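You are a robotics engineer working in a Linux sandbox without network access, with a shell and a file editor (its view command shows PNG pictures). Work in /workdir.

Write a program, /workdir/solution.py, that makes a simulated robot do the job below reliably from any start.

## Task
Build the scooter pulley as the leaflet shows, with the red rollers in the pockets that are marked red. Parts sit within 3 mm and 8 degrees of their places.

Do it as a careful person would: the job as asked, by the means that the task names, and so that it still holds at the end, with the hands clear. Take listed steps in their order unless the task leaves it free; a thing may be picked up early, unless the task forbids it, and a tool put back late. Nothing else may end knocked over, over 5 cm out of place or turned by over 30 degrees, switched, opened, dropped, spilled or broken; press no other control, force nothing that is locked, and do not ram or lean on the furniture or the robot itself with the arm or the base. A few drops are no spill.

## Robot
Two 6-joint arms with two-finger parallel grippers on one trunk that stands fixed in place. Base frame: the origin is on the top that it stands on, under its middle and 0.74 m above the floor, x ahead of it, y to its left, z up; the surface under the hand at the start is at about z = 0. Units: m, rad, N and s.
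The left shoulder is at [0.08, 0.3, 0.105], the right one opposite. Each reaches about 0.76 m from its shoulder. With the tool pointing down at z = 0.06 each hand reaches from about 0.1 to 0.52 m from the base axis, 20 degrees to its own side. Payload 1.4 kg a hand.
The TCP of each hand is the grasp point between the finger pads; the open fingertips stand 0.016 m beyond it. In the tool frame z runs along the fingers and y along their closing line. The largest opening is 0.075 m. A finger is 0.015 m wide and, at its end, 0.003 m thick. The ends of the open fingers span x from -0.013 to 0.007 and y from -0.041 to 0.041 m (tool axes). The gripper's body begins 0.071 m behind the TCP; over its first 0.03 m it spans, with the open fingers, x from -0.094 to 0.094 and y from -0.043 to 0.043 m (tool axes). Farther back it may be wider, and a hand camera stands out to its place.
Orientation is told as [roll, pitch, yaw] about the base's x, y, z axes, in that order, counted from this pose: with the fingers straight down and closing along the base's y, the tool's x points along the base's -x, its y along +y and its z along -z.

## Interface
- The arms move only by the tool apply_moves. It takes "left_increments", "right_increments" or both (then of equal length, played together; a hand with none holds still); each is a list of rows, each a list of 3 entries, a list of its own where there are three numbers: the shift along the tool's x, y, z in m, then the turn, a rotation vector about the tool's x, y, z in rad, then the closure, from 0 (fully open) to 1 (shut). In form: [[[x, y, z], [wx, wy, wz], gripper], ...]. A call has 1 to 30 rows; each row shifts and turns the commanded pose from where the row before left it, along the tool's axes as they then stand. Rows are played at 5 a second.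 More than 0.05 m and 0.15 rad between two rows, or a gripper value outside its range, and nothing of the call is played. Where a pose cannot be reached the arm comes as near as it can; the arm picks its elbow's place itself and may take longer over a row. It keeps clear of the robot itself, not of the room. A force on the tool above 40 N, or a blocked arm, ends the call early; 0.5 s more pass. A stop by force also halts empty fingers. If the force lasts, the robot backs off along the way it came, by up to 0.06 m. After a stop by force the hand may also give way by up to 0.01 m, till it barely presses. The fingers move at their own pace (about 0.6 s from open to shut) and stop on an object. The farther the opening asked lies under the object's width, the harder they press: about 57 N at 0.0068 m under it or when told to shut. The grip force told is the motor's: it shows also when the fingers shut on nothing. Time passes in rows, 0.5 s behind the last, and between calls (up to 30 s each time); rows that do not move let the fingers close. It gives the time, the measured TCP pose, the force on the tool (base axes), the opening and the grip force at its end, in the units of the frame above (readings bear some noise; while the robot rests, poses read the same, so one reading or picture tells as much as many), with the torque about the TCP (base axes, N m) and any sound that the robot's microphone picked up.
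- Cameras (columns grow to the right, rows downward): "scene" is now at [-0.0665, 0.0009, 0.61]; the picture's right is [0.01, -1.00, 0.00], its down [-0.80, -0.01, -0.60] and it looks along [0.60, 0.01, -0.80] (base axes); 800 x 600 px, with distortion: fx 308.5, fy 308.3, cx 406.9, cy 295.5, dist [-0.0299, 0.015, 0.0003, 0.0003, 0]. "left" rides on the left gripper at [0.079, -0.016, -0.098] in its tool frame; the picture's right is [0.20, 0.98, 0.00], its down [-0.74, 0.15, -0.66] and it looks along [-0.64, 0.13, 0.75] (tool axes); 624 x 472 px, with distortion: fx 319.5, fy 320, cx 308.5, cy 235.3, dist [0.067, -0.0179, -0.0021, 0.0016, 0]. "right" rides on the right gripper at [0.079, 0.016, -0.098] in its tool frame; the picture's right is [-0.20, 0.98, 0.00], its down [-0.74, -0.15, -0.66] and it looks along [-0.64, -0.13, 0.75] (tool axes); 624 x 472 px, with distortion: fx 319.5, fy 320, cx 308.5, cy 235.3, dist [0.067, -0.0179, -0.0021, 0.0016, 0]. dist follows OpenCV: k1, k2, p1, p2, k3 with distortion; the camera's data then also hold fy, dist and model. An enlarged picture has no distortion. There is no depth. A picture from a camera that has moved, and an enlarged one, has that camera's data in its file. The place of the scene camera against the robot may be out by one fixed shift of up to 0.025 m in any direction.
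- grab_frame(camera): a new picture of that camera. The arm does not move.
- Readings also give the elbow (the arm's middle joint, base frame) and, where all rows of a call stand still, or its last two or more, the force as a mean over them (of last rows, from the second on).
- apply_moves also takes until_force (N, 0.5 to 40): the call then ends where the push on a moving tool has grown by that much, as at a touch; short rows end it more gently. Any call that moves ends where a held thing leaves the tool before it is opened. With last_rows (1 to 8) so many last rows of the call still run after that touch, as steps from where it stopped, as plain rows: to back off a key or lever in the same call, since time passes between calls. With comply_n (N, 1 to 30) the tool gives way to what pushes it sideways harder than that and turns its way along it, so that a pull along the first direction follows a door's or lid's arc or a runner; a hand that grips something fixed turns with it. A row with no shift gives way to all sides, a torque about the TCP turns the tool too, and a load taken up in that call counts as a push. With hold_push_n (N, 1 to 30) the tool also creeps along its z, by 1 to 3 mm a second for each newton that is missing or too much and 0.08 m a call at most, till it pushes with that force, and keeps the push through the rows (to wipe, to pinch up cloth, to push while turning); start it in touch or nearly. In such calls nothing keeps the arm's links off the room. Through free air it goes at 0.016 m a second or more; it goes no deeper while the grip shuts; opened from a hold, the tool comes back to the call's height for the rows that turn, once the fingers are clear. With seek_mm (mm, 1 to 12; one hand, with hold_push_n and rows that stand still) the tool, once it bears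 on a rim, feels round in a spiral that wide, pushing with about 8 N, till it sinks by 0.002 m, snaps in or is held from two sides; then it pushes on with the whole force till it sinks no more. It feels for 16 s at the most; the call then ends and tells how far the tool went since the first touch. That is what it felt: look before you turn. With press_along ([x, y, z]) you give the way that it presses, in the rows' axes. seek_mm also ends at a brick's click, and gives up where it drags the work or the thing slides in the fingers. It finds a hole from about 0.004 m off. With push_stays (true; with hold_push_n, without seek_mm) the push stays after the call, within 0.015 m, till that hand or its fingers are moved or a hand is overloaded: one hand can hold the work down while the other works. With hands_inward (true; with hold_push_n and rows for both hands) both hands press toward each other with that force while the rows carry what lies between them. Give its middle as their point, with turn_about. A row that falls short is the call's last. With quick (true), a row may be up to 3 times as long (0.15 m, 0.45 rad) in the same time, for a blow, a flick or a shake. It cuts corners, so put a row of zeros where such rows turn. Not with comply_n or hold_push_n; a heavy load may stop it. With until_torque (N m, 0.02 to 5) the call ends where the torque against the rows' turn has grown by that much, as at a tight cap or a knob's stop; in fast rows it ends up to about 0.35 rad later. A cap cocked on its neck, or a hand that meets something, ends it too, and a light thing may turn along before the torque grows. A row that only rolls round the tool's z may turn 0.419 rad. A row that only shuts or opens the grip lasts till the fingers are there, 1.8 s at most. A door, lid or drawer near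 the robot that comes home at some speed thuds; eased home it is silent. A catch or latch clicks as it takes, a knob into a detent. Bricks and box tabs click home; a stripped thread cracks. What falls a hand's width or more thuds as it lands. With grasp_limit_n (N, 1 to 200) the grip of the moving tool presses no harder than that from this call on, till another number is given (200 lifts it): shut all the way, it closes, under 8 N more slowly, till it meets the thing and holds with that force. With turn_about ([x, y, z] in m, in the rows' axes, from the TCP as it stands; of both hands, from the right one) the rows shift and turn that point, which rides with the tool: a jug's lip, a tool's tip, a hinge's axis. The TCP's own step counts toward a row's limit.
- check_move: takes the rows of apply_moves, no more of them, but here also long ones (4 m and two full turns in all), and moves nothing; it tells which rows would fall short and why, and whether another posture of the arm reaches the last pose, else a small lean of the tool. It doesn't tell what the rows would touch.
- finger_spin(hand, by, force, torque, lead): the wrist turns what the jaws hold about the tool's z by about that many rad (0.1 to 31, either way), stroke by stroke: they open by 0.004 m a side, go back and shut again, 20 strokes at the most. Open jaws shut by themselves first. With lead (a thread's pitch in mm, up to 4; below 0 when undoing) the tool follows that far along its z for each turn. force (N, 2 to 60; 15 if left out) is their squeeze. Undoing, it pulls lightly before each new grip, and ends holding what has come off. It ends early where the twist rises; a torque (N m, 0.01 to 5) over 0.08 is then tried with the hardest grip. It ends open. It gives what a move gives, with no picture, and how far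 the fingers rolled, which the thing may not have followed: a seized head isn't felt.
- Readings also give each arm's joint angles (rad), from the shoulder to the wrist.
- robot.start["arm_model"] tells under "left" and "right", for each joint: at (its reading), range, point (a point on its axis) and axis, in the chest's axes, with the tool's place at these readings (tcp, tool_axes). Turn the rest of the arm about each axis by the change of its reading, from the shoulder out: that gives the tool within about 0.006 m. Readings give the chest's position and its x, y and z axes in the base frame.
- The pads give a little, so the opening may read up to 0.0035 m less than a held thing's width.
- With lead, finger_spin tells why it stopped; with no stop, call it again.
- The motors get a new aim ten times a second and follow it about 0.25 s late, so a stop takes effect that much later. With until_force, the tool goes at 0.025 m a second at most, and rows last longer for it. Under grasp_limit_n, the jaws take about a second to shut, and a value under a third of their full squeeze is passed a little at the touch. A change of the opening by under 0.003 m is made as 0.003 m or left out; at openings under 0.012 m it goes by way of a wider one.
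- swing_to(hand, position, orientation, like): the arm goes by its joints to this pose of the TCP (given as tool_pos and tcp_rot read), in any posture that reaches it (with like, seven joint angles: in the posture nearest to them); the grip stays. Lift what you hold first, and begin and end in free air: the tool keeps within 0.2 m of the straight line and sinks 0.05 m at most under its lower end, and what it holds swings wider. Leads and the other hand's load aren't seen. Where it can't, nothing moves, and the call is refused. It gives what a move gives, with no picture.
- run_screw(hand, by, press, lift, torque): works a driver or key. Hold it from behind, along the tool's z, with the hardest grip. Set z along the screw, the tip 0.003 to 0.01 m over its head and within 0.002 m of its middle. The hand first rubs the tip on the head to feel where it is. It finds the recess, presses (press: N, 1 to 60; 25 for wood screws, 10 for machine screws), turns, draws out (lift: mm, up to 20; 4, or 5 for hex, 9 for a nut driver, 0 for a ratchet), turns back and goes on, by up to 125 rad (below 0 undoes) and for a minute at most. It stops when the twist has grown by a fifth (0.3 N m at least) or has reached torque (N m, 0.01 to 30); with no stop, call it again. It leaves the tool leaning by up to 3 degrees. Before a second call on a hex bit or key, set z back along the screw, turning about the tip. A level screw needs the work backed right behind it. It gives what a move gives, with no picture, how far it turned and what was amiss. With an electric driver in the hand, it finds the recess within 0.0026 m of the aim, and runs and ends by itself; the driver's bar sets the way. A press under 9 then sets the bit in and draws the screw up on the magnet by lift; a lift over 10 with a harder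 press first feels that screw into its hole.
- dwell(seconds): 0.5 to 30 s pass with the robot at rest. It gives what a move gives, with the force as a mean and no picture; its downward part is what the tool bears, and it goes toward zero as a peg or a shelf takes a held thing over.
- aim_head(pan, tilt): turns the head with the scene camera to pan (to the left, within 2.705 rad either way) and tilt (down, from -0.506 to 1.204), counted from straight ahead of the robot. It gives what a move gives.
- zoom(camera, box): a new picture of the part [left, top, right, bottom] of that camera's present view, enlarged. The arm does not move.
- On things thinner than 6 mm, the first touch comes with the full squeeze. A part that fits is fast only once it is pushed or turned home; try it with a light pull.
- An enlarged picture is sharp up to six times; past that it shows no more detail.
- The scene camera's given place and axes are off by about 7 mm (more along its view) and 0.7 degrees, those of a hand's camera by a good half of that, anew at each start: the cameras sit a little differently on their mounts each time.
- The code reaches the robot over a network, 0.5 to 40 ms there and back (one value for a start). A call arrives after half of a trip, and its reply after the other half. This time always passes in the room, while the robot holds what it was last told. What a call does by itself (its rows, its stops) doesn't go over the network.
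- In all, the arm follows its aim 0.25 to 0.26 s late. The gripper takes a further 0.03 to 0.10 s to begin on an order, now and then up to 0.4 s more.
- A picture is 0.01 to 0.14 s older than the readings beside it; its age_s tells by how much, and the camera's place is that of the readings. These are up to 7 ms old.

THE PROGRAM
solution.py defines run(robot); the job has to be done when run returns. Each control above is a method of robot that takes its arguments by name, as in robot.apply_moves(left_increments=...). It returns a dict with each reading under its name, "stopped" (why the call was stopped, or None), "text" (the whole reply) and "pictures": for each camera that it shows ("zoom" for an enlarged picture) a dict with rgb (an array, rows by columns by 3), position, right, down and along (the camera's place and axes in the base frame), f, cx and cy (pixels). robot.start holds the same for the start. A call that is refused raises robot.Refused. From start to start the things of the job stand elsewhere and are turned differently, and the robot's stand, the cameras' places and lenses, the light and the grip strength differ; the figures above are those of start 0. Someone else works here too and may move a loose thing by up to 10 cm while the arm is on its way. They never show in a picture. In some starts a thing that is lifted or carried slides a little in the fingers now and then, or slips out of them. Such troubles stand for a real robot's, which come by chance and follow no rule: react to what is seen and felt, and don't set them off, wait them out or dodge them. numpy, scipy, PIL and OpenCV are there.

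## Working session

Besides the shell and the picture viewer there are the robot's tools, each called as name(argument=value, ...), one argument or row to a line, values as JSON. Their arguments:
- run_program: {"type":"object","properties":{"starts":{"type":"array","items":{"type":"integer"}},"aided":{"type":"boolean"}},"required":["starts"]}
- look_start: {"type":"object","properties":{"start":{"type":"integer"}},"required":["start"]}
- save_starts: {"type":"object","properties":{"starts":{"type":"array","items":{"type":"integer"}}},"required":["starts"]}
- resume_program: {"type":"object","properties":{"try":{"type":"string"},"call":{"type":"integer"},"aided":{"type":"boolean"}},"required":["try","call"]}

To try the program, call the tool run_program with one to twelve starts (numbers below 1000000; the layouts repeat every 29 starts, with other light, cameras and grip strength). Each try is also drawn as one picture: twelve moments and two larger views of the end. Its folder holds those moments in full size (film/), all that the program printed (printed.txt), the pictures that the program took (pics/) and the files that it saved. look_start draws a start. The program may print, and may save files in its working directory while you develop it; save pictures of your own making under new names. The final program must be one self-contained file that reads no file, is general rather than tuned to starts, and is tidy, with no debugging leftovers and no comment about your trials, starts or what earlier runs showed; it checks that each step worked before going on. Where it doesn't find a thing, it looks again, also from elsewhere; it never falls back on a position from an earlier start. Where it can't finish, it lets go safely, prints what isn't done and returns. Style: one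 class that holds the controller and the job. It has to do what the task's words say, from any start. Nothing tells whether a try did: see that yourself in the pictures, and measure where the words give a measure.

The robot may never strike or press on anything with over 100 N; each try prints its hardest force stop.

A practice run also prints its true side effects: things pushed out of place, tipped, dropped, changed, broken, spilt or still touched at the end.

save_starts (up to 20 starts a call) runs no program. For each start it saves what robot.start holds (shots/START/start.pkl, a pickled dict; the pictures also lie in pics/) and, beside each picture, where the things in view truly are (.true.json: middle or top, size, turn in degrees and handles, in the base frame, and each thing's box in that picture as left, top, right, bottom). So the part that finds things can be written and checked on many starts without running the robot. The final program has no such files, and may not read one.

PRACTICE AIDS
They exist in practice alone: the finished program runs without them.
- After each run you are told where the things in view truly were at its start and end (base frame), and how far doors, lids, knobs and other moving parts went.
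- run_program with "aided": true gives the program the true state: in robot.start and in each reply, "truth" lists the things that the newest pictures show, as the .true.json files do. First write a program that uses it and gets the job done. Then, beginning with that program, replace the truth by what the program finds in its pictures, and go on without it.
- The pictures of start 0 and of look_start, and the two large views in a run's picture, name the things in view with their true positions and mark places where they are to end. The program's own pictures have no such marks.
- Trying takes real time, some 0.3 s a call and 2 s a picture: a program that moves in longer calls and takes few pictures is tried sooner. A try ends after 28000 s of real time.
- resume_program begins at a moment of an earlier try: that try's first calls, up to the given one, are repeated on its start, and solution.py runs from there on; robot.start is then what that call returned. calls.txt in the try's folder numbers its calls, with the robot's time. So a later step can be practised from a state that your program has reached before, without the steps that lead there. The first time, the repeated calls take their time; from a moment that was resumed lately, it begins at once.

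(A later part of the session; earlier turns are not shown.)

```bash
cd /workdir; sed -n 261,520p src/70_job.py
```

```text
        return arm.held.kind is PLATE and rim[:, 2].max() > PLATE_HEIGHT + 0.007

    def over(self, arm, place, target, at):
        """The angles that hold the part at a point given in the seat's axes."""
        T = self.sheave @ shifted(target, place.axes[:3, :3] @ at)
        angles, room = angles_for(arm, T @ inv(arm.held.T))
        if room < -0.04:
            raise RuntimeError(f"the {arm.held.kind.name} can't be brought to its seat as it is held")
        return angles

    def carried_pose(self, arm):
        """The held part's pose in the sheave's frame."""
        return inv(self.sheave) @ self.tool(arm) @ arm.held.T

    def lower(self, arm, place, target, leeway):
        """Sinks the part into its seat, with a few newtons at most; whether it went in, but for the leeway."""
        if place.kind is SHOE:
            return self.slide_down(arm, place, target)
        for beyond in (0, 0.003, 0.006):
            self.move(arm, [(self.over(arm, place, target, (place.release - beyond) * UP), 0.005, None)])
            self.look_in_hand(arm)
            _, aside, height = off_seat(place, target, self.carried_pose(arm))[:3]
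            if height + max(abs(aside) - 0.001, 0) < place.caught + leeway:
                return True
        return False

    def slide_down(self, arm, place, target):
        """Sinks a shoe with its back leaning on the post.

        It also leans toward the plate's notch, more so each time that its foot comes to bear on the plate:
        that turns the post to the notch. A plate that lies too far out is drawn back with the foot.
        """
        def go(*points):
            self.move(arm, [(self.over(arm, place, target, at), 0.004, None) for at in points])

        for height in (0.0465, 0.0435, 0.0405):
            if self.carried_pose(arm)[2, 3] > 0.048:
                go(height * UP)
        notch = notch_offset(self.plate().T, place)[1]
        side = notch + np.clip(0.8 * notch, -0.001, 0.001)
        for attempt in range(6):
            lean = 0.006 + 0.0004 * attempt
            go([lean, side, 0.0435])
            for beyond in (0.001, 0.004, 0.007):
                go([lean, side, place.release - beyond])
                self.look_in_hand(arm)
                _, aside, height = off_seat(place, target, self.carried_pose(arm))[:3]
                outward, notch, risen = notch_offset(self.plate().T, place)
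                caught = height - min(risen, 0) < place.caught
                if caught or height > 0.047:
                    return caught
                if risen < -0.0005:
                    break
            back = [0.0005 if outward > 0.0005 else lean, side]
            side += (1 + attempt / 4) * np.clip(1.2 * (notch - aside), -0.0009, 0.0009)
            go([*back, 0.037 - beyond], [*back, 0.0435], [0.002, side, 0.0435])
        return False

    def thread(self, arm, place, target):
        """Lines the plate's notches up over the posts, and brings it down between them."""
        for _ in range(4):
            self.land(arm, raised(arm.name, self.over(arm, place, target, place.entry * UP), 0.019), hop=0.008)
            self.look_in_hand(arm)
            miss = off_seat(place, target, self.carried_pose(arm))
            if np.hypot(*miss[:2]) + PLATE.size * abs(miss[5]) < 0.0025:
                break
        self.move(arm, [(self.over(arm, place, target, (place.entry + 0.003) * UP), 0.005, None)])

    def insert(self, arm, place, target):
        """Lines the held part up just over its seat till the picture agrees, and sinks it in; whether that worked.

        Slanting fingers may come to bear on the sheave first, so a part that stops short again and again gets some leeway.
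        """
        plate, entry, balks = place.kind is PLATE, place.entry * UP, 0
        if not self.on_posts(arm):
            self.carry(arm, raised(arm.name, self.over(arm, place, target, entry), 0.027 if plate else 0.014))
        self.look_in_hand(arm)
        if plate and not self.on_posts(arm):
            self.thread(arm, place, target)
        for attempt in range(16):
            self.land(arm, self.over(arm, place, target, entry), 0.0004 + 0.7 * place.slack[1], 0.007 if plate else 0.013)
            self.look_in_hand(arm)
            miss = off_seat(place, target, shifted(self.carried_pose(arm), -entry))
            lined_up = (np.abs(miss) < place.slack * (1 + attempt / 10)).all()
            if lined_up and (plate or self.lower(arm, place, target, 0.0005 * min(balks, 3))):
                return True
            balks += lined_up or self.propped(arm)
            if balks == (2 if plate or place.kind is SHOE else 5):
                break
        return False

    def let_go(self, arm):
        """Opens the fingers a little and draws the hand back."""
        plan, arm.held = arm.held.plan, None
        self.relax(arm)
        self.grip(arm, self.gap(arm) + plan.manner.parting)
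        if plan.manner is SCOOP:
            self.move(arm, [(angles_for(arm, self.tool(arm) @ plan.lead)[0], 0.008, None)])
        self.move(arm, [(raised(arm.name, self.angles(arm), HOVER), 0.012, None)])

    def confirm(self, arm, place, unsure=False):
        """Whether a part is at this seat. It counts as built in if it sits right; else it is to be picked up again."""
        self.grip(arm, 0.07)
        T = self.inspect(arm, place, unsure)
        if T is None:
            return False
        if seated(place, T) and (place.kind is not PLATE or all(notch_fits(T, s) for s in self.seats_for(SHOE))):
            self.count_in(place, T)
        else:
            self.lying.append(Record(kind=place.kind, T=self.sheave @ T))
        return True

    def found_seated(self, kind):
        """Takes a better look at a small part that seems to lie just off a seat; whether it sits in it after all."""
        for part in self.at_hand(kind) if kind is not PLATE else []:
            for place in self.seats_for(kind):
                home = (self.sheave @ place.home)[:3, 3]
                arm = np.linalg.norm(part.T[:3, 3] - home) < 0.012 and self.visit(home)
                T = self.inspect(arm, place, unsure=True) if arm else None
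                if T is not None and seated(place, T):
                    self.forget(part)
                    self.count_in(place, T)
                    return True
        return False

    def count_in(self, place, T):
        self.open_seats = [other for other in self.open_seats if other is not place]
        self.built.append(Record(kind=place.kind, T=T, seat=place))
        self.lying = [part for part in self.lying if not self.built_at(part.kind, part.T)]
        self.reviewed &= place.kind.rests is not ROLLER_RESTS

    def reopen(self, part):
        self.built = [other for other in self.built if other is not part]
        self.open_seats.append(part.seat)
        self.lying.append(Record(kind=part.kind, T=self.sheave @ part.T))

    def set_down(self, arm):
        """Puts the held part on the board."""
        held, T = arm.held, self.release_pose(arm)
        self.carry(arm, raised(arm.name, angles_for(arm, T @ inv(held.T))[0], 0.012))
        self.check_grip(arm)
        goal = T @ inv(held.T)
        self.see_load(arm, self.hand_look(arm, ball_round(apply(self.tool(arm), held.T[:3, 3]), held.kind.size + 0.015)))
        goal = shifted(goal, (T - goal @ held.T)[:3, 3] - 0.001 * UP)
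        self.move(arm, [(angles_for(arm, goal)[0], 0.006, None)])
        middle = np.r_[apply(self.tool(arm), held.T[:3, 3])[:2], T[2, 3]]
        self.lying.append(Record(kind=held.kind, T=pose(settling(held.kind, T[None, :3, :3])[0][0], middle)))
        self.let_go(arm)

    # ------------------------------------------------------------ the job

    def build_in(self, arm):
        """Fits the held part, or else sets it down.

        If a shoe doesn't go in, the plate is to be lined up anew; if the plate doesn't, something under it is amiss.
        """
        place, target = self.choose_seat(arm)
        if target is not None and self.insert(arm, place, target) or self.on_posts(arm) and not self.propped(arm):
            self.let_go(arm)
            if not self.confirm(arm, place):
                raise RuntimeError(f"the {place.kind.name} is not at its seat")
            return
        self.set_down(arm)
        if target is not None:
            print(f"Setback: the {place.kind.name} does not go into its seat")
            if place.kind is SHOE:
                self.reopen(self.plate())
            elif place.kind is PLATE:
                self.reviewed = False

    def advance(self):
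        """Takes the leaflet's next step; the rollers are looked over once more before the plate hides them."""
        kind = next(kind for kind in KINDS if self.seats_for(kind))
        if kind is PLATE and not self.reviewed:
            self.review()
        elif not any(arm.held for arm in self.arms):
            self.fetch(kind)
        for arm in self.arms:
            if arm.held:
                self.build_in(arm)

    def review(self):
        """Looks over the rollers or, once the plate is on, the shoes; one that is off its seat is to be fitted again."""
        for part in [part for part in self.built if part.kind is SHOE or part.kind.colour and not self.plate()]:
            self.reopen(part)
            self.found_seated(part.kind)
        self.reviewed = True

    def recover(self):
        """Takes stock after a setback. A part that was lost over a seat may have fallen into it."""
        for arm in self.arms:
            if arm.held and not self.holds(arm):
                seats, at = self.seats_for(arm.held.kind), self.carried_pose(arm)[:3, 3]
                self.lost_at = apply(self.sheave, np.minimum(at, [1, 1, 0.036]))
                self.let_go(arm)
                for place in seats:
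                    if np.linalg.norm(at[:2] - place.T[:2, 3]) < 0.01:
                        self.confirm(arm, place, unsure=True)
        if not any(arm.held for arm in self.arms):
            self.survey()

    def assemble(self):
        """Fits part after part; gives up after some tries in a row that bring no headway."""
        trouble, most, tries = None, 0, 0
        while self.open_seats or trouble:
            if tries == 12:
                raise RuntimeError(trouble or "a part does not stay in its seat")
            try:
                if trouble:
                    self.recover()
                trouble = None
                if self.open_seats:
                    self.advance()
                if not self.open_seats:
                    self.review()
            except self.setbacks as setback:
                trouble = setback
                print("Setback:", setback)
            most, tries = (len(self.built), 0) if len(self.built) > most else (most, tries + 1)

    def withdraw(self):
        """Sets down what is still held, and folds the arms."""
        for _ in range(3):
            try:
                for arm in self.arms:
                    if arm.held and self.holds(arm):
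                        self.set_down(arm)
                self.park_both()
                return
            except self.setbacks as setback:
                print("Setback:", setback)

    def build(self):
        try:
            self.find_work()
            self.survey()
            self.outset = self.overview()
            self.assemble()
            print("The pulley is built.")
        except self.setbacks as trouble:
            print("Stopped:", trouble)
            left = [place.kind for place in self.open_seats] if self.built else KINDS
            print("Not done:", ", ".join(kind.name for kind in left) or "the last check")
        self.withdraw()


def run(robot):
    PulleyBuilder(robot).build()
```

```bash
cd /workdir; cat src/30_vision.py src/40_finding.py
```

```text
# ---------------------------------------------------------------- pictures

def view_of(picture):
    """A picture with its lens, and the camera's pose as the robot tells it."""
    axes = np.column_stack([picture["right"], picture["down"], picture["along"]])
    told = pose(Rotation.from_matrix(axes).as_matrix(), picture["position"])
    return Record(rgb=picture["rgb"], f=np.array([picture["f"], picture.get("fy", picture["f"])]),
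                  centre=np.array([picture["cx"], picture["cy"]]) - PIXEL_MIDDLE,
                  dist=np.asarray(picture.get("dist", np.zeros(5)), float),
                  size=np.array(picture["rgb"].shape[1::-1]),
                  told=told, camera=told, screens=np.zeros((0, 3, 3)), slopes={}, changes=None)


def project(view, points):
    """Pixels of points that are given in the camera's axes."""
    points = np.asarray(points, float)
    x, y = np.moveaxis(points[..., :2] / np.maximum(points[..., 2:], 1e-3), -1, 0)
    k1, k2, p1, p2, _ = view.dist
    r2 = np.minimum(x * x + y * y, 3.0)
    radial = 1 + k1 * r2 + k2 * r2 * r2
    u = x * radial + 2 * p1 * x * y + p2 * (r2 + 2 * x * x)
    v = y * radial + 2 * p2 * x * y + p1 * (r2 + 2 * y * y)
    return np.stack([u, v], -1) * view.f + view.centre


def rays(view, pixels):
    """Directions, in the camera's axes, of the lines of sight through pixels."""
    flat = (np.reshape(pixels, (-1, 1, 2)) - view.centre) / view.f
    flat = cv2.undistortPoints(flat, np.eye(3), view.dist)[:, 0]
    return np.c_[flat, np.ones(len(flat))]


def onto_level(view, camera, pixels, z):
    """Where the lines of sight through pixels meet the level z."""
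    d = rays(view, pixels) @ camera[:3, :3].T
    return camera[:3, 3] + d * ((z - camera[2, 3]) / np.minimum(d[:, 2], -1e-3))[:, None]


def inside(view, pixels, margin=0.0):
    return np.all((pixels >= margin) & (pixels <= view.size - 1 - margin), -1)


def sample(image, pixels):
    pixels = np.asarray(pixels, np.float32)
    return cv2.remap(image, pixels[..., 0], pixels[..., 1], cv2.INTER_LINEAR, borderMode=cv2.BORDER_REPLICATE)


def slopes(view, blur):
    """How brightness and two hues change along the columns and the rows, in units of the grain."""
    if blur not in view.slopes:
        r, g, b = np.moveaxis(np.log(view.rgb.astype(np.float32) + 25), -1, 0)
        image = cv2.GaussianBlur(np.dstack([(r + 2 * g + b) / 4, 0.8 * (r - b), 0.8 * (r + b - 2 * g)]), (0, 0), blur)
        gx, gy = (cv2.Sobel(image, cv2.CV_32F, i, 1 - i) for i in (1, 0))
        grain = np.median(np.sqrt((gx[::3, ::3] ** 2 + gy[::3, ::3] ** 2).sum(-1))) + 0.02 / blur
        view.slopes[blur] = gx / grain, gy / grain
    return view.slopes[blur]


def nearness(points, faces):
    """How many times farther each point is than the first face on its line of sight; all in the camera's axes."""
    a, b, c = faces[(faces[:, :, 2] > 0.005).any(1)].transpose(1, 0, 2)
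    sides = np.stack([np.cross(b, c), np.cross(c, a), np.cross(a, b)])
    volume = np.einsum("ij,ij->i", a, sides[0])
    keep = np.abs(volume) > 1e-13
    w = (sides[:, keep] / volume[keep, None]).astype(np.float32) @ points.astype(np.float32).T
    return ((w.min(0) > 0) * w.sum(0)).max(0, initial=0)


def hidden(points, faces, slack=0.0006):
    """Which points lie behind a face."""
    return nearness(points - slack * unit(points), faces) > 1


def silhouette(profile, eye):
    """The lines along which a round body turns away from the eye."""
    far, side = max(np.hypot(eye[0], eye[1]), 1e-6), np.arctan2(eye[1], eye[0])
    (r, z), (dr, dz) = profile[:-1].T, np.diff(profile, axis=0).T
    half = np.arccos(np.clip((dz * r + dr * (eye[2] - z)) / (np.maximum(dz, 1e-9) * far), -1, 1))
    lines = []
    for a in (side + half, side - half):
        for k in range(len(half)):
            if 0 < half[k] < np.pi:
                lines.append([[[q * np.cos(a[k]), q * np.sin(a[k]), h] for q, h in profile[k:k + 2]]])
            if k and half[k] != half[k - 1]:
                lines.append(path(arc(r[k], z[k], a[k - 1], a[k], 24)).lines)
    return lines


def outline(s, eye, step):
    """Points and directions along the lines of a shape, as seen from eye; in the shape's axes."""
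    lines = np.concatenate([s.lines] + [line for profile in s.barrels for line in silhouette(profile, eye)])
    along = lines[:, 1] - lines[:, 0]
    length = np.linalg.norm(along, axis=1)
    ends = np.cumsum(length)
    at = np.arange(step / 2, ends[-1], step)
    i = np.searchsorted(ends, at)
    return lines[i, 1] - along[i] * ((ends[i] - at) / length[i])[:, None], along[i] / length[i, None]


def seen_outline(view, s, T, screens, step):
    """The part of the outline that shows when the shape stands at T in the camera's axes."""
    points, along = outline(s, inv(T)[:3, 3], step)
    there = apply(T, points)
    keep = inside(view, project(view, there), 4) & (there[:, 2] > 0.02)
    keep &= np.linalg.norm(np.cross(unit(there), along @ T[:3, :3].T), axis=1) > 0.25
    keep[keep] = ~hidden(there[keep], apply(T, s.faces))
    if screens is not None:
        keep[keep] = ~hidden(there[keep], screens)
    return points[keep], along[keep]


def pixels_and_normals(view, T, points, along):
    pixels = project(view, apply(T, points))
    tangent = unit(project(view, apply(T, points + 1e-4 * along)) - pixels)
    return pixels, np.c_[tangent[:, 1], -tangent[:, 0]]


def edge_strength(view, blur, pixels, normals):
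    """How much the picture looks like an edge across the normals, in units of the grain."""
    gx, gy = (sample(g, pixels) for g in slopes(view, blur))
    nx, ny = normals[..., :1, None], normals[..., 1:, None]
    across = np.linalg.norm(gx * nx + gy * ny, axis=-1)
    lengthwise = np.linalg.norm(gx * ny - gy * nx, axis=-1)
    return np.maximum(across - lengthwise, 0)


def edge_peaks(view, blur, pixels, normals, reach):
    """Offsets of the edges along each normal, and their weights."""
    offsets = np.linspace(-reach, reach, 41)
    e = edge_strength(view, blur, pixels[:, None] + offsets[None, :, None] * normals[:, None], normals)
    left, mid, right = e[:, :-2], e[:, 1:-1], e[:, 2:]
    peak = (mid >= left) & (mid > right)
    bend = np.where(peak, 2 * mid - left - right, 1)
    at = offsets[1:-1] + np.where(peak, (right - left) / (2 * bend), 0) * (offsets[1] - offsets[0])
    return at, peak * mid ** 2 / (mid ** 2 + 4) * np.sqrt(np.minimum(mid, 25) / 4)


def fit_pose(view, s, T, prior, screens=None, spreads=(0.0012, 0.0007, 0.0004, 0.00025), step=0.0008):
    """Moves a shape from T (camera's axes) till its lines lie on the picture's edges.

    prior is the information matrix of a nudge from T. The result holds the pose, the
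    length of the outline that shows and the share of it that found an edge.
    """
    start = T
    scale = view.f[0] / T[2, 3]
    for spread in spreads:
        sigma = max(spread * scale, 0.7)
        blur = 1.0 if sigma < 2.2 else 1.6 if sigma < 5 else 3.0
        points, along = seen_outline(view, s, T, screens, step)
        if len(points) < 12:
            return Record(T=start, length=0.0, share=0.0)
        pixels, normals = pixels_and_normals(view, T, points, along)
        at, weight = edge_peaks(view, blur, pixels, normals, 3.5 * sigma)
        J = np.stack([((project(view, apply(nudge(T, d), points)) - pixels) * normals).sum(1) / 1e-5
                      for d in 1e-5 * np.eye(6)], 1)
        off, d = between(start, T), np.zeros(6)
        for _ in range(8):
            gap = at - (J @ d)[:, None]
            w = weight * np.exp(-0.5 * (gap / sigma) ** 2)
            total = w.sum(1)
            trust = total / (total + 0.25)
            pull = (w * gap).sum(1) / (total + 1e-9)
            info = (J.T * trust) @ J / (EDGE_NOISE * sigma) ** 2
            d += np.linalg.solve(info + prior, J.T @ (trust * pull) / (EDGE_NOISE * sigma) ** 2 - prior @ (off + d))
        T = nudge(T, d)
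    return Record(T=T, length=len(points) * step, share=float(trust.mean()))


def loose(shift, turn):
    """Information matrix for spreads of a shift (m) and a turn (rad); each one number or three."""
    return np.diag(1 / np.r_[np.broadcast_to(shift, 3), np.broadcast_to(turn, 3)] ** 2)


def edge_maps(view, blur):
    """For twelve directions of the normal, how edge-like each pixel is, from 0 to 255."""
    if ("maps", blur) not in view.slopes:
        gx, gy = slopes(view, blur)
        xx, xy, yy = (gx * gx).sum(-1), (gx * gy).sum(-1), (gy * gy).sum(-1)
        turns = np.arange(12) * np.pi / 12
        across = [np.sqrt(np.abs(c * c * xx + 2 * c * s * xy + s * s * yy))
                  for c, s in zip(np.cos(turns).tolist(), np.sin(turns).tolist())]
        edges = (np.maximum(across[k] - across[k - 6], 0) for k in range(12))
        view.slopes["maps", blur] = [np.pad(cv2.convertScaleAbs(255 * e / (e + 4))[1:-1, 1:-1], 1) for e in edges]
    return view.slopes["maps", blur]


def edge_score(view, pitch, pixels, normals):
    """Mean edge-likeness of an outline (rows) in each of many placings (columns) that lie pitch pixels apart."""
    maps = edge_maps(view, 1.0 if pitch < 1.5 else 1.6 if pitch < 3 else 3.0)
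    turn = np.round(np.arctan2(normals[:, 1], normals[:, 0]) / np.pi * 12).astype(int) % 12
    return sum(sample(maps[k], pixels[turn == k]).sum(0) for k in np.unique(turn)) / (255 * len(pixels))


def slide_search(view, s, T, reach, screens=None, step=0.001, grid=0.0005):
    """Slides the outline over the picture, up to reach (m) each way: the best pose and its score."""
    points, along = seen_outline(view, s, T, screens, step)
    if len(points) < 12:
        return T, 0.0
    scale = view.f[0] / T[2, 3]
    pixels, normals = pixels_and_normals(view, T, points, along)
    pitch = max(grid * scale, 1.0)
    line = np.arange(-reach * scale, reach * scale + pitch, pitch)
    shifts = np.stack(np.meshgrid(line, line), -1).reshape(-1, 2)
    score = edge_score(view, pitch, pixels[:, None] + shifts[None], normals)
    sight = unit(rays(view, project(view, T[:3, 3]) + shifts[np.argmax(score)])[0])
    return pose(T[:3, :3], sight * np.linalg.norm(T[:3, 3])), float(score.max())


# ---------------------------------------------------------------- finding things in a picture
# view.camera is the camera's pose in the room, view.screens are the faces known to stand in the way,
# view.changes is a mask, where there is one, of what is new in the scene.

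FLATTERY = 0.12  # what the pulley's own edges add to the quality of a grey part that is fitted on it


def behind(view, faces):
    """The view with more faces (camera's axes) in its way."""
    return Record(**{**vars(view), "screens": np.r_[view.screens, faces]})


def colour_mask(view, colour, distance):
    """The pixels of a colour; a roller's brass core and its pale glint, at that distance, are filled in."""
    if colour not in view.slopes:
        r, g, b = np.moveaxis(np.log(cv2.GaussianBlur(view.rgb.astype(np.float32), (0, 0), 0.7) + 10), -1, 0)
        gaps = np.ones((2 * int(0.0045 * view.f[0] / distance) + 1,) * 2, np.uint8)
        if colour == "red":
            mask = (r - g > 0.62) & (g - b < 0.55 * (r - g))
            mask = cv2.morphologyEx(mask.astype(np.uint8), cv2.MORPH_CLOSE, gaps) & (r - b > 0.35)
        elif colour == "yellow":
            mask = (g - b > 0.78) & (r - g < 0.45 * (g - b))
            mask = cv2.morphologyEx(mask.astype(np.uint8), cv2.MORPH_CLOSE, gaps) & (g - b > 0.4)
        else:
            mask = (b - r > 0.42) & (b - g > 0.2)
        view.slopes[colour] = mask.astype(np.uint8)
    return view.slopes[colour]


def painted(view, faces):
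    """The pixels that faces, given in the camera's axes, cover."""
    mask = np.zeros(view.rgb.shape[:2], np.uint8)
    corners = np.round(16 * project(view, faces[(faces[:, :, 2] > 0.005).all(1)])).astype(np.int32)
    for triangle in corners:
        cv2.fillConvexPoly(mask, triangle, 1, shift=4)
    return mask


def colour_match(view, kind, T):
    """How well, from 0 to 1, a part at T (camera's axes) and the patch of its colour cover each other."""
    body = painted(view, apply(T, kind.shape.faces))
    near = cv2.dilate(body, np.ones((3, 3), np.uint8), iterations=int(0.003 * view.f[0] / T[2, 3]) + 1)
    rows, columns = np.nonzero(near)
    pick = slice(None, None, len(rows) // 1500 + 1)
    rows, columns = rows[pick], columns[pick]
    if len(rows) < 10:
        return 0.0
    coloured, covered = colour_mask(view, kind.colour, T[2, 3])[rows, columns] > 0, body[rows, columns] > 0
    sight, rgb = unit(rays(view, np.c_[columns, rows])), view.rgb[rows, columns] + 10.0
    maybe_hidden, surely_hidden = (hidden(sight * (np.linalg.norm(T[:3, 3]) - share * kind.size), view.screens)
                                   for share in (0.3, 1.1))
    if kind is SHOE:  # its faces may look only a little bluer than what is round it, and a post may stand in its slot
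        hue = rgb[:, 2] / rgb[:, 0]
        plain = max(np.median(np.append(hue[~covered], 1)), 0.7)
        coloured |= np.where(covered, hue > 1.15 * plain, (hue > 1.35 * plain) & ~maybe_hidden)
        maybe_hidden |= nearness(sight, view.screens) > nearness(sight, apply(T, kind.shape.faces))
    washed_out = (kind is YELLOW) & (rgb[:, 1] > 240)
    shown = coloured | ~maybe_hidden & ~washed_out & (rgb.max(1) > 50)
    return ((coloured & covered) * (1 - 0.5 * surely_hidden)).sum() / max(((coloured | covered) & shown).sum(), 1)


def level_prior(T, shift=0.01, height=0.002, tilt=0.01, yaw=0.3):
    """Information, for nudges of T (room's axes), that it stays on its level."""
    turn = np.kron(np.eye(2), T[:3, :3])
    return turn.T @ loose([shift, shift, height], [tilt, tilt, yaw]) @ turn


def level_search(view, s, T, reach, step, grid=0.0007):
    """Shifts a shape on its level (room's axes), up to reach each way: the best score and its pose."""
    into = inv(view.camera)
    points, along = seen_outline(view, s, into @ T, view.screens, step)
    if len(points) < 12:
        return 0.0, T
    scale = view.f[0] / (into @ T)[2, 3]
    grid = max(1.2 / scale, grid)
    line = np.arange(-reach, reach + grid / 2, grid)
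    shifts = np.stack(np.meshgrid(line, line, [0]), -1).reshape(-1, 3)
    pixels, normals = pixels_and_normals(view, into @ T, points, along)
    flow = np.stack([project(view, apply(into @ shifted(T, d), points)) - pixels for d in 1e-3 * np.eye(3)], 1) / 1e-3
    score = edge_score(view, grid * scale, pixels[:, None] + shifts @ flow, normals)
    return float(score.max()), shifted(T, shifts[np.argmax(score)])


def fit_in_room(view, s, T, prior, coarse=0.0012):
    """fit_pose for a pose in the room's axes; the result also holds the pose in the camera's axes."""
    seen = inv(view.camera) @ T
    step = max(0.0008, 1.5 * seen[2, 3] / view.f[0])
    fit = fit_pose(view, s, seen, prior, view.screens, np.geomspace(coarse, 0.00022, 4 + (coarse > 0.0015)), step)
    fit.seen, fit.T = fit.T, view.camera @ fit.T
    return fit


def best_fit(view, s, guesses, reach, keep=3, **level):
    """Fits of the guesses whose outlines suit the picture best after a search on their level."""
    step = max(0.0012, np.ptp(s.faces[..., 0]) / 30)
    ranked = sorted((level_search(view, s, T, reach, step) for T in guesses), key=lambda found: -found[0])
    return [fit_in_room(view, s, T, level_prior(T, **level), 0.0016) for _, T in ranked[:keep]]


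def best_slide(view, s, T, reach):
    """A fit for a camera whose own pose is known only roughly."""
    slides = []
    for yaw in np.array([-2, -1, 0, 1, 2]) * (0.02 + reach):
        seen = inv(view.camera) @ T @ pose(rz(yaw))
        slides += [slide_search(view, s, pose(seen[:3, :3], seen[:3, 3] * (1 + more * reach)), reach, None, 0.004, 0.0012)
                   for more in (-1.6, -0.8, 0, 0.8, 1.6)]
    fits = [fit_in_room(view, s, view.camera @ seen, loose(0.02, 0.1), 0.0025)
            for seen, _ in sorted(slides, key=lambda found: -found[1])[:4]]
    return max(fits, key=lambda fit: fit.share)


def rate(view, kind, fit):
    """Gives a fit its quality: from its edges, and from its colour or else from how much of it shows and is new."""
    fit.quality = fit.share * min(fit.length / (6 * kind.size), 1)
    if kind.colour and fit.length:
        fit.quality = np.sqrt(fit.share) * colour_match(view, kind, fit.seen) ** 2
    elif view.changes:
        body = painted(view.changes, apply(fit.seen, kind.shape.faces))
        fit.quality *= min(1.4 * (body * view.changes.mask).sum() / max(body.sum(), 1), 1)
    return fit


def favourite(fits, lead=1.1):
    """The first of the fits, unless another is better by that factor."""
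    best = max(fits, key=lambda fit: fit.quality)
    return best if best.quality > lead * fits[0].quality else fits[0]


def spot(view, kind, pixel, rests, level):
    """The best fit of a part that lies, in any of its ways, on a level at about this pixel."""
    fits = []
    for way in rests:
        middle = onto_level(view, view.camera, pixel, level + way.height)[0]
        guesses = [pose(rz(yaw) @ way.R, middle) for yaw in way.yaws]
        for fit in best_fit(view, kind.shape, guesses, 0.004 if kind.colour else 0.012, height=0.002):
            rate(view, kind, fit).quality -= 0.04 * (way is not kind.rests[0])
            fits.append(fit)
    return max(fits, key=lambda fit: fit.quality)


def tumbled(view, kind, fit, pixel, level):
    """The fit, or a better one of the part lying askew on that level at about this pixel."""
    leans = [rot(axis) for k in range(1, 6) for axis in arc(0.11 * k, 0, count=6 * k)[1:]]
    tilts = [rot(axis) for tilt in (0.17, 0.45) for axis in arc(tilt, 0, count=7)[1:]]
    for stage in range(3):
        if not 0.3 * kind.enough < fit.quality < 0.65:
            break
        R = fit.T[:3, :3]
        if kind is PLATE:
            turns = R @ spins(60)[:20, :3, :3] if stage else leans @ R
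        else:
            turns = [np.eye(3), *tilts, *Rotation.random(0 if stage else 90, 0).as_matrix()] @ R
        heights = level - (kind.shape.faces @ turns[:, 2].T).min((0, 1))
        guesses = [pose(R, onto_level(view, view.camera, pixel, height)[0]) for R, height in zip(turns, heights)]
        reach = 0.004 if stage or kind.colour else 0.4 * kind.size
        fits = best_fit(view, kind.shape, guesses, reach, keep=len(guesses) // 15 + 3, height=0.002, tilt=0.2)
        fit, before = favourite([fit] + [rate(view, kind, other) for other in fits]), fit
        if fit is before:
            break
        pixel = project(view, fit.seen[:3, 3])
    return fit


def on_board(board, points, margin=0.0):
    return np.all(np.abs(apply(inv(board), points)[..., :2]) < BOARD_HALF + margin, -1)


def board_spots(board, apart, margin=0.0):
    """The middles of cells that cover the board and a margin round it."""
    x, y = (np.linspace(-half, half, 2 * int(np.ceil(2 * half / apart)) + 1)[1::2] for half in BOARD_HALF + margin)
    return apply(board, np.stack(np.meshgrid(x, y, [0]), -1).reshape(-1, 3))


def from_above(view, image, middle, reach, grid):
    """An image as it lies on the level of middle: the cells' places and what they show."""
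    line = np.arange(-reach, reach, grid)
    places = middle + np.stack(np.meshgrid(line, line, [0]), -1)[:, :, 0]
    there = apply(inv(view.camera), places)
    pixels = project(view, there)
    return places, sample(image, pixels), inside(view, pixels) & (there[..., 2] > 0.5 * np.abs(there[..., :2]).max(-1))


def peaks(places, score, apart, count):
    """The places of the highest scores that lie some cells apart."""
    top = (score == cv2.dilate(score, np.ones((2 * apart + 1,) * 2, np.uint8))) & (score > 0)
    return places[top][np.argsort(-score[top])[:count]]


def grey_discs(view, level, count):
    """Places where something grey, of the size of the sheave or the plate, has light wood round it."""
    grid = 0.004
    wood = view.rgb[..., 1].astype(np.float32) - view.rgb[..., 2]
    places, wood, shown = from_above(view, wood, np.array([0.3, 0, level]), 0.7, grid)
    middle = cv2.filter2D(wood, -1, (lambda disc: disc / disc.sum())(cv2.circle(np.zeros((21, 21)), (10, 10), 10, 1, -1)))
    wood = cv2.blur(wood, (5, 5))
    ring = [np.roll(wood, tuple(np.round(d[:2]).astype(int)), (0, 1)) for d in arc(0.072 / grid, 0, count=12)[1:]]
    return peaks(places, (np.percentile(ring, 35, axis=0) - middle).astype(np.float32) * shown, 10, count)


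def changed_pixels(before, now):
    """Where two pictures from one spot differ."""
    gain = cv2.GaussianBlur(np.log((now.rgb + np.float32(25)) / (before.rgb + np.float32(25))), (0, 0), 0.7)
    mask = (np.abs(gain - np.median(gain, (0, 1))).max(-1) > 0.13).astype(np.float32)
    return cv2.morphologyEx(mask, cv2.MORPH_CLOSE, np.ones((3, 3)))


def patches(view, size, count):
    """Places at which the view's mask has a patch of about this radius."""
    grid = 0.002
    places, mask, shown = from_above(view, view.mask, np.array([0.3, 0, BOARD_TOP + 0.015]), 0.7, grid)
    inner, outer = (cv2.GaussianBlur(mask, (0, 0), share * size / grid) for share in (0.55, 1.1))
    return peaks(places, (inner - outer - 0.1) * shown, int(size / grid), count)


def candidates(view, kind, board, margin):
    """Pixels at which such a part may lie on the board or within a margin round it."""
    into = inv(view.camera)
    if kind is PLATE:
        places = grey_discs(view, BOARD_TOP + 0.008, 3)
    elif kind is BOSS:
        cells = board_spots(board, 0.06, margin) + kind.rests[0].height * UP
        cells = cells[inside(view, project(view, apply(into, cells)))]
        found = [level_search(view, kind.shape, pose(None, cell), 0.042, 0.003, 0.0012) for cell in cells]
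        places = np.reshape([T[:3, 3] for _, T in sorted(found, key=lambda f: -f[0])], (-1, 3))
    else:
        distance = apply(into, onto_level(view, view.camera, view.size / 2, BOARD_TOP))[0, 2]
        mask = cv2.morphologyEx(colour_mask(view, kind.colour, distance), cv2.MORPH_CLOSE, np.ones((5, 5), np.uint8))
        stats = cv2.connectedComponentsWithStats(mask)[2]
        places = onto_level(view, view.camera, stats[:, :2] + (stats[:, 2:4] - 1) / 2, BOARD_TOP + 0.008)
        area = stats[:, 4] * (apply(into, places)[:, 2] / view.f[0] / kind.size) ** 2
        places = places[(area > 0.5) & (area < 5)]
    places = places[on_board(board, places, margin) & (unit(view.camera[:3, 3] - places)[:, 2] > 0.4)]
    places = apply(into, places)
    pixels, half = project(view, places), min(kind.size, 0.02) * view.f[0] / places[:, 2:]
    return pixels[inside(view, pixels, half) & ~hidden(places, view.screens, 0.05)]


def marked_pockets(view, seen):
    """Which of the six pockets have a red mark on the rim."""
    marks = apply(seen, arc(0.0495, 0.0244, count=6)[:6])
    r, g, _ = sample(cv2.blur(np.log(view.rgb.astype(np.float32) + 10), (3, 3)), project(view, marks)[None])[0].T
    return [k for k in range(6) if r[k] - g[k] > np.min(r - g) + 0.4]


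def find_board(view, sheave):
    """The pose of the board under the sheave."""
    guesses = [pose(rz(yaw), sheave[:3, 3]) @ pose(None, -FIXTURE) for yaw in np.radians(np.arange(0, 360, 1.5))]
    _, T = max((level_search(view, BOARD, T, 0.005, 0.012) for T in guesses), key=lambda found: found[0])
    return fit_in_room(view, BOARD, T, level_prior(T, height=0.003), 0.006)


def find_leaflet(view, board):
    """The pose of the leaflet's stand, which is behind the board."""
    guesses = [board @ pose(rz(yaw), [x, 0.26, -BOARD_TOP]) for x in np.arange(-0.2, 0.21, 0.04) for yaw in (-0.04, 0, 0.04)]
    _, T = max((level_search(view, LEAFLET, T, 0.025, 0.01) for T in guesses), key=lambda found: found[0])
    return fit_in_room(view, LEAFLET, T, level_prior(T, height=0.003), 0.006)
```

```bash
cd /workdir; cat src/50_room.py; cat dev/tap.py; cat dev/mk.sh; cat dev/lint.py
```

```text
# ---------------------------------------------------------------- where the hand truly is
# arm.errors: six joint offsets, six sags per N m, a nudge of the tool and a shift of the arm's foot.

ERROR_SPREADS = np.r_[0.03, 0.012, 0.012, 0.04, 0.04, 0.04, 0.001, 0.002, 0.002, 0.01, 0.01, 0.01,
                      0.004, 0.002, 0.002, 0.008, 0.008, 0.008, 0.02, 0.02, 0.002]
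MASSES = ((1, [0, 0, 0.13], 1.47), (2, [0.12, 0, 0.055], 0.98), (3, [0.03, 0, -0.06], 0.47),
          (4, [0, 0, -0.03], 0.4), (5, [0, 0, -0.09], 0.6))


def joint_errors(arm, angles):
    frames = link_frames(arm.name, angles)
    loads = np.zeros(np.shape(angles))
    for link, middle, mass in MASSES:
        at = frames[link][..., :3, :] @ np.r_[middle, 1]
        for k, T in enumerate(frames[:link + 1]):
            loads[..., k] += (np.cross(at - T[..., :3, 3], -9.81 * mass * UP) * T[..., :3, AXES[k]]).sum(-1)
    return arm.errors[:6] + loads * arm.errors[6:12]


def tool_at(arm, angles):
    """The tool's pose in the room when the joints read these angles."""
    T = forward(arm.name, angles + joint_errors(arm, angles))
    return shifted(nudge(T, arm.errors[12:18]), arm.errors[18:])


def angles_for(arm, T):
    """The readings that put the tool at T in the room, and how far they stay inside the limits."""
    true, room = inverse(arm.name, shifted(T, -arm.errors[18:]) @ inv(nudge(np.eye(4), arm.errors[12:18])))
    angles = true - joint_errors(arm, true - arm.errors[:6])
    return angles, np.minimum(room + 0.05, inverse(arm.name, forward(arm.name, angles))[1])


def calibrated(arm, sights, sheave):
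    """The errors that best explain sights of the sheave: pairs of readings and of its pose in the camera."""
    angles = np.array([a for a, _ in sights])

    def misses(errors):
        tools = tool_at(Record(name=arm.name, errors=errors), angles)
        miss = np.array([between(sheave, T @ arm.eye @ seen) for T, (_, seen) in zip(tools, sights)])
        return np.r_[(miss / np.repeat([0.0005, 0.003], 3)).ravel(), errors / ERROR_SPREADS]

    return least_squares(misses, arm.errors, x_scale=ERROR_SPREADS, loss="soft_l1", f_scale=3).x


def lifted(hand, angles, height, tilt=2.0):
    """The angles with the TCP straight above; the tool tilts outward (rad/m), which keeps it in reach."""
    T = forward(hand, angles)
    T[..., :3, :3] = forward(hand, angles - [0, tilt * height, 0, 0, 0, 0])[..., :3, :3]
    return inverse(hand, shifted(T, height * UP))[0]


def raised(hand, angles, height):
    """The angles with the TCP straight above, and the tool tilted no more than the joints' limits ask."""
    options = np.array([lifted(hand, angles, height, tilt) for tilt in (0, 1, 2, 3)])
    return options[np.argmax(np.minimum(inverse(hand, forward(hand, options))[1], 0.02))]


def run_up(hand, angles, height):
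    """Angles a little above, from which every joint has to slide to get back: a joint that sticks can't be aimed."""
    back, J = raised(hand, angles, height) - angles, jacobian(hand, angles)
    least = np.array([0.008, 0.016, 0.01, 0.01, 0.014, 0.01])
    ways = np.r_[1, np.sign(back[1:4]), -np.sign(J[:2, 0] @ J[:2, 4]), -np.sign(angles[5])]
    return angles + np.where(np.abs(back) < least, ways * least, back)


# ---------------------------------------------------------------- keeping clear
# The robot is a set of balls (x, y, z, radius); small things are upright pillars (x, y, top, radius).

LINK_BALLS = ((1, [[0, 0, z, 0.04] for z in (0.06, 0.11, 0.16, 0.21)]),
              (2, [[0, 0, 0, 0.055], [0.04, 0, 0.05, 0.045]] + [[x, 0, 0.06, 0.04] for x in (0.1, 0.15, 0.2)]),
              (3, [[0, 0, 0, 0.048], [0.06, 0, -0.03, 0.042], [0.065, 0, -0.074, 0.045], [0, 0, -0.074, 0.044]]))
FINGER_BALLS = np.array([[0.5, 1.5, 14.5, 1.5], [-4.6, 1.5, 14.3, 1.5], [-9.7, 1.5, 14, 1.5], [-0.5, 2.3, 5, 2.5],
                         [-9, 2.3, 5, 2.5], [-17, 2.3, 5, 2.5], [-1.5, 3.5, -7, 3.5], [-14, 3.5, -7, 3.5],
                         [-26, 3.5, -7, 3.5], [-4, 7, -24, 7], [-20, 7, -24, 7], [-37, 7, -24, 7], [-62, 9, -41, 8]])


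def hand_balls(hand, gap):
    """The balls of the hand in the tool's frame, the fingers first."""
    finger = FINGER_BALLS + [0, 500 * gap, 0, 0]
    body = np.array([[x, max(500 * gap + 10, 28), -58, 19] for x in (-76, -44, -10)])
    rest_of_it = [[-76, 0, -60, 19], [-10, 0, -60, 19], [-44, 0, -90, 36], [-44, 0, -125, 36],
                  [20, -6 * SIDE[hand], -92, 14], [52, -12 * SIDE[hand], -100, 14], [84, -18 * SIDE[hand], -111, 20]]
    return np.r_[finger, finger * [1, -1, 1, 1], body, body * [1, -1, 1, 1], rest_of_it] / 1000


def carried(T, balls):
    """Balls as they ride with poses T."""
    balls = np.asarray(balls, float)
    middles = balls[:, :3] @ np.swapaxes(T[..., :3, :3], -1, -2) + T[..., None, :3, 3]
    return np.concatenate([middles, np.broadcast_to(balls[:, 3:], middles.shape[:-1] + (1,))], -1)


def arm_balls(arm, angles, gap):
    """The balls of the links and those of the hand, in the room."""
    frames = link_frames(arm.name, angles + arm.errors[:6])
    links = [carried(shifted(frames[link], arm.errors[18:]), balls) for link, balls in LINK_BALLS]
    return np.concatenate(links, -2), carried(tool_at(arm, angles), hand_balls(arm.name, gap))


def off_balls(balls, others):
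    a, b = balls[..., :3], np.swapaxes(others[..., :3], -1, -2)
    apart = np.sqrt(np.abs((a * a).sum(-1, keepdims=True) + (b * b).sum(-2, keepdims=True) - 2 * a @ b))
    return ((apart - others[..., None, :, 3]).min(-1) - balls[..., 3]).min(-1)


def off_pillars(balls, pillars):
    d = balls[..., None, :3] - pillars[:, :3]
    beside, above = np.hypot(d[..., 0], d[..., 1]) - pillars[:, 3], d[..., 2]
    apart = np.where((beside > 0) & (above > 0), np.hypot(beside, above), np.maximum(beside, above))
    return (apart - balls[..., None, 3]).min((-1, -2))


def off_leaflet(balls, leaflet):
    """Clearance from the leaflet's stand and from the wall behind it."""
    x, y, z = np.moveaxis(apply(inv(leaflet), balls[..., :3]), -1, 0)
    out = np.stack([np.abs(x) - 0.21, z - 0.265, 0.488 * z - 0.873 * (y + 0.096)])
    stand = np.linalg.norm(np.maximum(out, 0), axis=0) + np.minimum(out.max(0), 0)
    return (np.minimum(stand, 0.11 - y) - balls[..., 3]).min(-1) - 0.005


def in_shade(eye, spots, balls):
    """Which spots the balls hide from the eye."""
    aside = np.linalg.norm(np.cross(balls[..., None, :3] - eye, unit(spots - eye)), axis=-1)
    return (aside < balls[..., 3:] + 0.01).any(-2)


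def pillars_round(radius, start, count, top, size):
    return np.c_[arc(radius, top, start, start + 2 * np.pi, count)[1:], np.full(count, size)] / 1000


SHEAVE_PILLARS = np.r_[[[0, 0, 0.0225, 0.052], [0, 0, 0.028, 0.016]], pillars_round(40.5, np.pi / 6, 3, 43, 3),
                       pillars_round(47, np.pi / 6, 3, 43, 3)]
BOARD_PILLARS = np.r_[pillars_round(60, np.pi / 4, 4, 14, 12) + [*FIXTURE, 0], [[-0.135, 0.025, 0.008, 0.007]]]
HOLDERS = np.array([[-235, 35, 7, 25]] + [[x + dx, y, 3, 2.5] for x in (-235, -180, -125, 125, 180, 235)
                                          for dx in (-4.5, 0, 4.5) for y in (-93.5, -76.5)]) / 1000


def part_pillars(kind, T):
    if kind is PLATE:
        return carried(T, [[0, 0, 0.003, 0.046], [0, 0, 0.015, 0.013]])
    corners = kind.shape.faces.reshape(-1, 3) @ T[:3, :3].T
    return np.r_[T[:3, 3] + corners[:, 2].max() * UP, np.hypot(*corners[:, :2].T).max()][None]


def beside_pillars(points, pillars):
    return (np.linalg.norm(points[:, None, :2] - pillars[:, :2], axis=-1) - pillars[:, 3]).min(1)


def resampled(points, lengths, count):
    """Points at even steps along a line whose pieces have these lengths."""
    run = np.r_[0, np.cumsum(lengths + 1e-9)]
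    return np.array([np.interp(np.linspace(0, run[-1], count), run, column) for column in points.T]).T


def open_route(board, pillars, start, end, size):
    """A way, seen from above, that keeps a part of this size over bare board wherever it can."""
    low, high = np.minimum(start, end) - 0.12, np.maximum(start, end) + 0.12
    cells = np.r_[[start, end], np.mgrid[low[0]:high[0]:0.004, low[1]:high[1]:0.004].reshape(2, -1).T]
    risk = 1 + 10 * (1 - beside_pillars(cells, pillars) / (size + 0.015)).clip(0, 1) ** 2
    risk += 5 * ~on_board(board, np.insert(cells, 2, BOARD_TOP, 1), -0.04)
    tree = KDTree(cells)
    links = tree.sparse_distance_matrix(tree, 0.0092, output_type="coo_matrix")
    links.data *= risk[links.row] + risk[links.col]
    onward, way = dijkstra(links, indices=1, return_predecessors=True)[1], [0]
    while way[-1] != 1:
        way.append(onward[way[-1]])
    return gaussian_filter1d(cells[[0] * 4 + way + [1] * 4], 1.0, axis=0)


def bearing_load(arm, angles, load, places):
    """Angles that bring a point of the tool's frame to places.

    The wrist's posture is as in the angles given, but tilted outward where the reach asks for that.
    """
    angles = np.array(np.broadcast_to(angles, places.shape[:-1] + (6,)))
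    for _ in range(10):
        T = tool_at(arm, angles)
        T[..., :3, 3] = places - T[..., :3, :3] @ load
        solved, room = angles_for(arm, T)
        angles[..., 0] = solved[..., 0]
        angles[..., 1] -= 0.4 * (solved[..., 3] - HIGHEST[3] + 0.04).clip(0)
    return solved, room


def eased(count):
    """Shares of the way, row by row, for a move that starts and ends gently."""
    return (1 - np.cos(np.pi * np.arange(1, count + 1) / count))[:, None] / 2


def curve(start, via, end, shares):
    """Angles on the parabola that runs from start through via to end."""
    return start + shares * (end - start) + 4 * shares * (1 - shares) * (via - (start + end) / 2)[..., None, :]


def paced(hand, start, end, stride, via=None):
    """The fewest rows of angles from start to end in which no step is longer than stride or turns too far."""
    via = (start + end) / 2 if via is None else via
    for count in range(2, 200):
        angles = curve(start, via, end, eased(count))
        T = forward(hand, np.r_[[start], angles])
        turns = turn_between(T[1:], T[:-1])
        if np.linalg.norm(np.diff(T[:, :3, 3], axis=0), axis=1).max() < stride and turns.max() < 0.14:
            break
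    return angles


# ---- development tap
import pickle, time, traceback
np.set_printoptions(precision=2,suppress=True,linewidth=200)
LOG=[];FITS=[]
class Tap:
    def __init__(s,robot):
        s._r=robot;s.start=robot.start;s.Refused=robot.Refused;s.n=0;s._keep('start',{},robot.start)
    def _keep(s,name,kw,r):
        rr={k:v for k,v in r.items() if k!='pictures'};rr['pictures']={}
        for k,p in r['pictures'].items():
            p['call']=s.n
            rr['pictures'][k]={**p,'rgb':cv2.imencode('.jpg',p['rgb'][...,::-1],[cv2.IMWRITE_JPEG_QUALITY,95,cv2.IMWRITE_JPEG_SAMPLING_FACTOR,cv2.IMWRITE_JPEG_SAMPLING_FACTOR_444])[1]}
        LOG.append(dict(name=name,kw=kw,r=rr))
    def __getattr__(s,name):
        def f(**kw):
            s.n+=1
            try: r=getattr(s._r,name)(**kw)
            except s.Refused as e: print(f'[{s.n}] REFUSED',name,str(e)[:200]);LOG.append(dict(name=name,kw=kw,r=None));raise
            s._keep(name,kw,r)
            odd=[l for l in r['text'].split('\n') if not l.startswith(('clock','left_','right_','chest','head pan','left joints allow','right joints allow','stops so far'))]
            if name not in('zoom','grab_frame') and (odd or r['stopped']): say('ROBOT',name,odd)
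            return r
        return f
_view_of=view_of
def view_of(p):
    v=_view_of(p);v.call=p.get('call');return v
TRACE=[];_print=print
def say(*a): TRACE.append(f'[{len(LOG)-1}] '+' '.join(str(round(float(x),2) if isinstance(x,(float,np.floating)) else x) for x in a))
def print(*a): say(*a);_print(TRACE[-1][-900:] if 'Traceback' in TRACE[-1] else TRACE[-1][:110])
def note(tag,view,name,seen,**more): FITS.append(dict(tag=tag,call=view.call,name=name,seen=seen,camera=view.camera,screens=view.screens.astype(np.float32)[:40 if tag=='rate' else None],**more))
def tapped(robot,job):
    try: job(Tap(robot))
    except Exception: print(traceback.format_exc())
    finally: open('trace.txt','w').write('\n'.join(TRACE)+'\n');pickle.dump((LOG,FITS),open('log2.pkl','wb'))
_rate=rate
def rate(view,kind,fit):
    f=_rate(view,kind,fit)
    if view.size[0]<700 and f.length: note('rate',view,kind.name,f.seen,q=f.quality,share=f.share)
    return f
MM=np.array([1e3]*3+[57.3]*3)

def after(name):
    def deco(g):
        f=getattr(PulleyBuilder,name)
        def w(self,*a,**k):
            r=f(self,*a,**k);g(self,r,*a,**k);return r
        setattr(PulleyBuilder,name,w)
    return deco
D=Record(place=None,target=None,q=0,sq=0)
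def r1(x): return str((np.asarray(x)).round(1).tolist()).replace(' ','')
def pl(b):
    p=b.plate();return '' if not p else 'plate '+r1(off_seat(p.seat,p.seat.home,p.T)*MM)+' notch '+r1(notch_offset(p.T,D.place)*1e3)
@after('see_sheave')
def _(b,f,view,*a): note('see',view,'sheave',f.seen,q=f.share,share=f.share);D.sq=f.share;D.view=view
@after('see_load')
def _(b,f,arm,view): note('load',view,arm.held.kind.name,f.seen,q=f.quality);D.q=f.quality
@after('pick')
def _(b,r,plan): D.t0=plan.arm.held.T;say('== picked',plan.part.kind.name,plan.arm.name,'' if plan.arm.held.fits else 'RELAY','cost',plan.cost,'gap',b.gap(plan.arm)*1e3,'at',r1(D.t0[:3,3]*1e3),'t',b.state['clock'])
@after('choose_seat')
def _(b,r,arm): D.place,D.target=r
@after('look_in_hand')
def _(b,r,arm):
    T=arm.held.T;say('  miss',r1(off_seat(D.place,D.target,b.carried_pose(arm))*MM),'q',D.sq,D.q,'held',r1(np.r_[(T-D.t0)[:3,3],rotvec(T[:3,:3]@D.t0[:3,:3].T)]*MM),'SLID'*(arm.held.taken is not D.t0),pl(b))
@after('lower')
def _(b,r,arm,place,target,*a): say('  lower',r,r1(off_seat(place,target,b.carried_pose(arm))*MM),b.state[arm.name+'_contact_force'])
@after('inspect')
def _(b,T,arm,place,*a,**k):
    if T is None: return say('  seat None')
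    qs=[f['q'] for f in FITS if f['tag']=='rate' and f['call']==D.view.call]
    note('seat',D.view,place.kind.name,inv(D.view.camera)@b.sheave@T,q=max(qs));say('  seat',seated(place,T),r1(off_seat(place,place.home,T)*MM),D.sq,np.round(qs,2),pl(b))
@after('survey')
def _(b,r): say('survey',' '.join(f'{p.kind.name[:3]}{getattr(p,"quality",0):.2f}' for p in b.lying))
def run(robot): tapped(robot,lambda r:PulleyBuilder(r).build())

@after('skim')
def _(b,w,arm,*a):
    if w is None: say('  noskim')
def where(b,p): return f'{p.kind.name[:3]}{getattr(p,"quality",0):.2f}'+r1((inv(b.sheave)@p.T)[:3,3]*1e3)+f'/{np.degrees(np.arccos(np.clip(p.T[2,2],-1,1))):.0f}'
@after('search')
def _(b,r,kind): say('search',*[where(b,p) for p in b.at_hand(kind)])
@after('sight')
def _(b,r,arm,part): part.quality=max(f['q'] for f in FITS if f['tag']=='rate' and f['call']==len(LOG)-1);say('sight',where(b,part))
@after('follow_board')
def _(b,r,pull): print('drew board',r1(pull*1e3),'now',r1(b.board[:2,3]*1e3),np.degrees(yaw_of(b.board)))
_haul=PulleyBuilder.haul
def haul(b,arm,way,length):
    p=apply(b.tool(arm),FINGERTIP);n=len(LOG)
    try: _haul(b,arm,way,length)
    finally:
        for e in LOG[n-1:]: say('  haul',r1((apply(tool_at(arm,told_angles(e['r'],arm.name)),FINGERTIP)-p)*1e3),e['r'][arm.name+'_contact_force'],e['r'][arm.name+'_finger_gap']*1e3)
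PulleyBuilder.haul=haul
@after('found_seated')
def _(b,r,kind):
    if r: say('found seated')
D.bias=0
@after('land')
def _(b,r,arm,*a,**k):
    if np.abs(arm.bias).max()>max(D.bias,0.02): D.bias=np.abs(arm.bias).max();say('  bias',r1(arm.bias*1e3))
#!/bin/sh
cd /workdir; cat src/*.py dev/tap.py "$@" > solution.py; python -m py_compile solution.py
python dev/lint.py
import ast,sys,builtins,symtable,glob,inspect
src=''.join(open(f).read() for f in sorted(glob.glob('/workdir/src/*.py')));g={};exec(src,g);tree=ast.parse(src);C=g['PulleyBuilder']
def walk(t):
    for s in t.get_symbols():
        if t.get_name()!='top' and s.is_global() and s.is_referenced() and s.get_name() not in g and not hasattr(builtins,s.get_name()): print('undefined',s.get_name(),'in',t.get_name())
        if '-v' in sys.argv and t.get_type()=='function' and s.is_local() and not s.is_referenced() and s.get_name() not in('_','.0','self') and not any(s.get_name() in c.get_identifiers() for c in t.get_children()): print('unused local',s.get_name(),t.get_name())
    for c in t.get_children(): walk(c)
walk(symtable.symtable(src,'s','exec'))
attrs={n.attr for n in ast.walk(tree) if isinstance(n,ast.Attribute) and isinstance(n.ctx,ast.Store)}
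for n in ast.walk(tree):
    if isinstance(n,ast.Attribute) and isinstance(n.value,ast.Name) and n.value.id=='self' and n.attr not in attrs and not hasattr(C,n.attr): print('no attr',n.attr,n.lineno)
    if isinstance(n,ast.Call) and not any(isinstance(a,ast.Starred) for a in n.args) and all(k.arg for k in n.keywords):
        f=None;k=0
        if isinstance(n.func,ast.Name) and inspect.isfunction(g.get(n.func.id)): f=g[n.func.id]
        if isinstance(n.func,ast.Attribute) and getattr(n.func.value,'id',0)=='self' and hasattr(C,n.func.attr): f=getattr(C,n.func.attr);k=1
        if f:
            try: inspect.signature(f).bind(*[0]*(len(n.args)+k),**{w.arg:0 for w in n.keywords})
            except TypeError as e: print('call',f.__name__,n.lineno,e)
if '-v' in sys.argv:
    used={n.id for n in ast.walk(tree) if isinstance(n,ast.Name) and isinstance(n.ctx,ast.Load)}|{n.attr for n in ast.walk(tree) if isinstance(n,ast.Attribute)}
    print('unused:',[k for k in list(g)+list(vars(C)) if k not in used and not k.startswith('__')])
    print('long:',[i+1 for i,l in enumerate(src.split('\n')) if len(l)>125])
```

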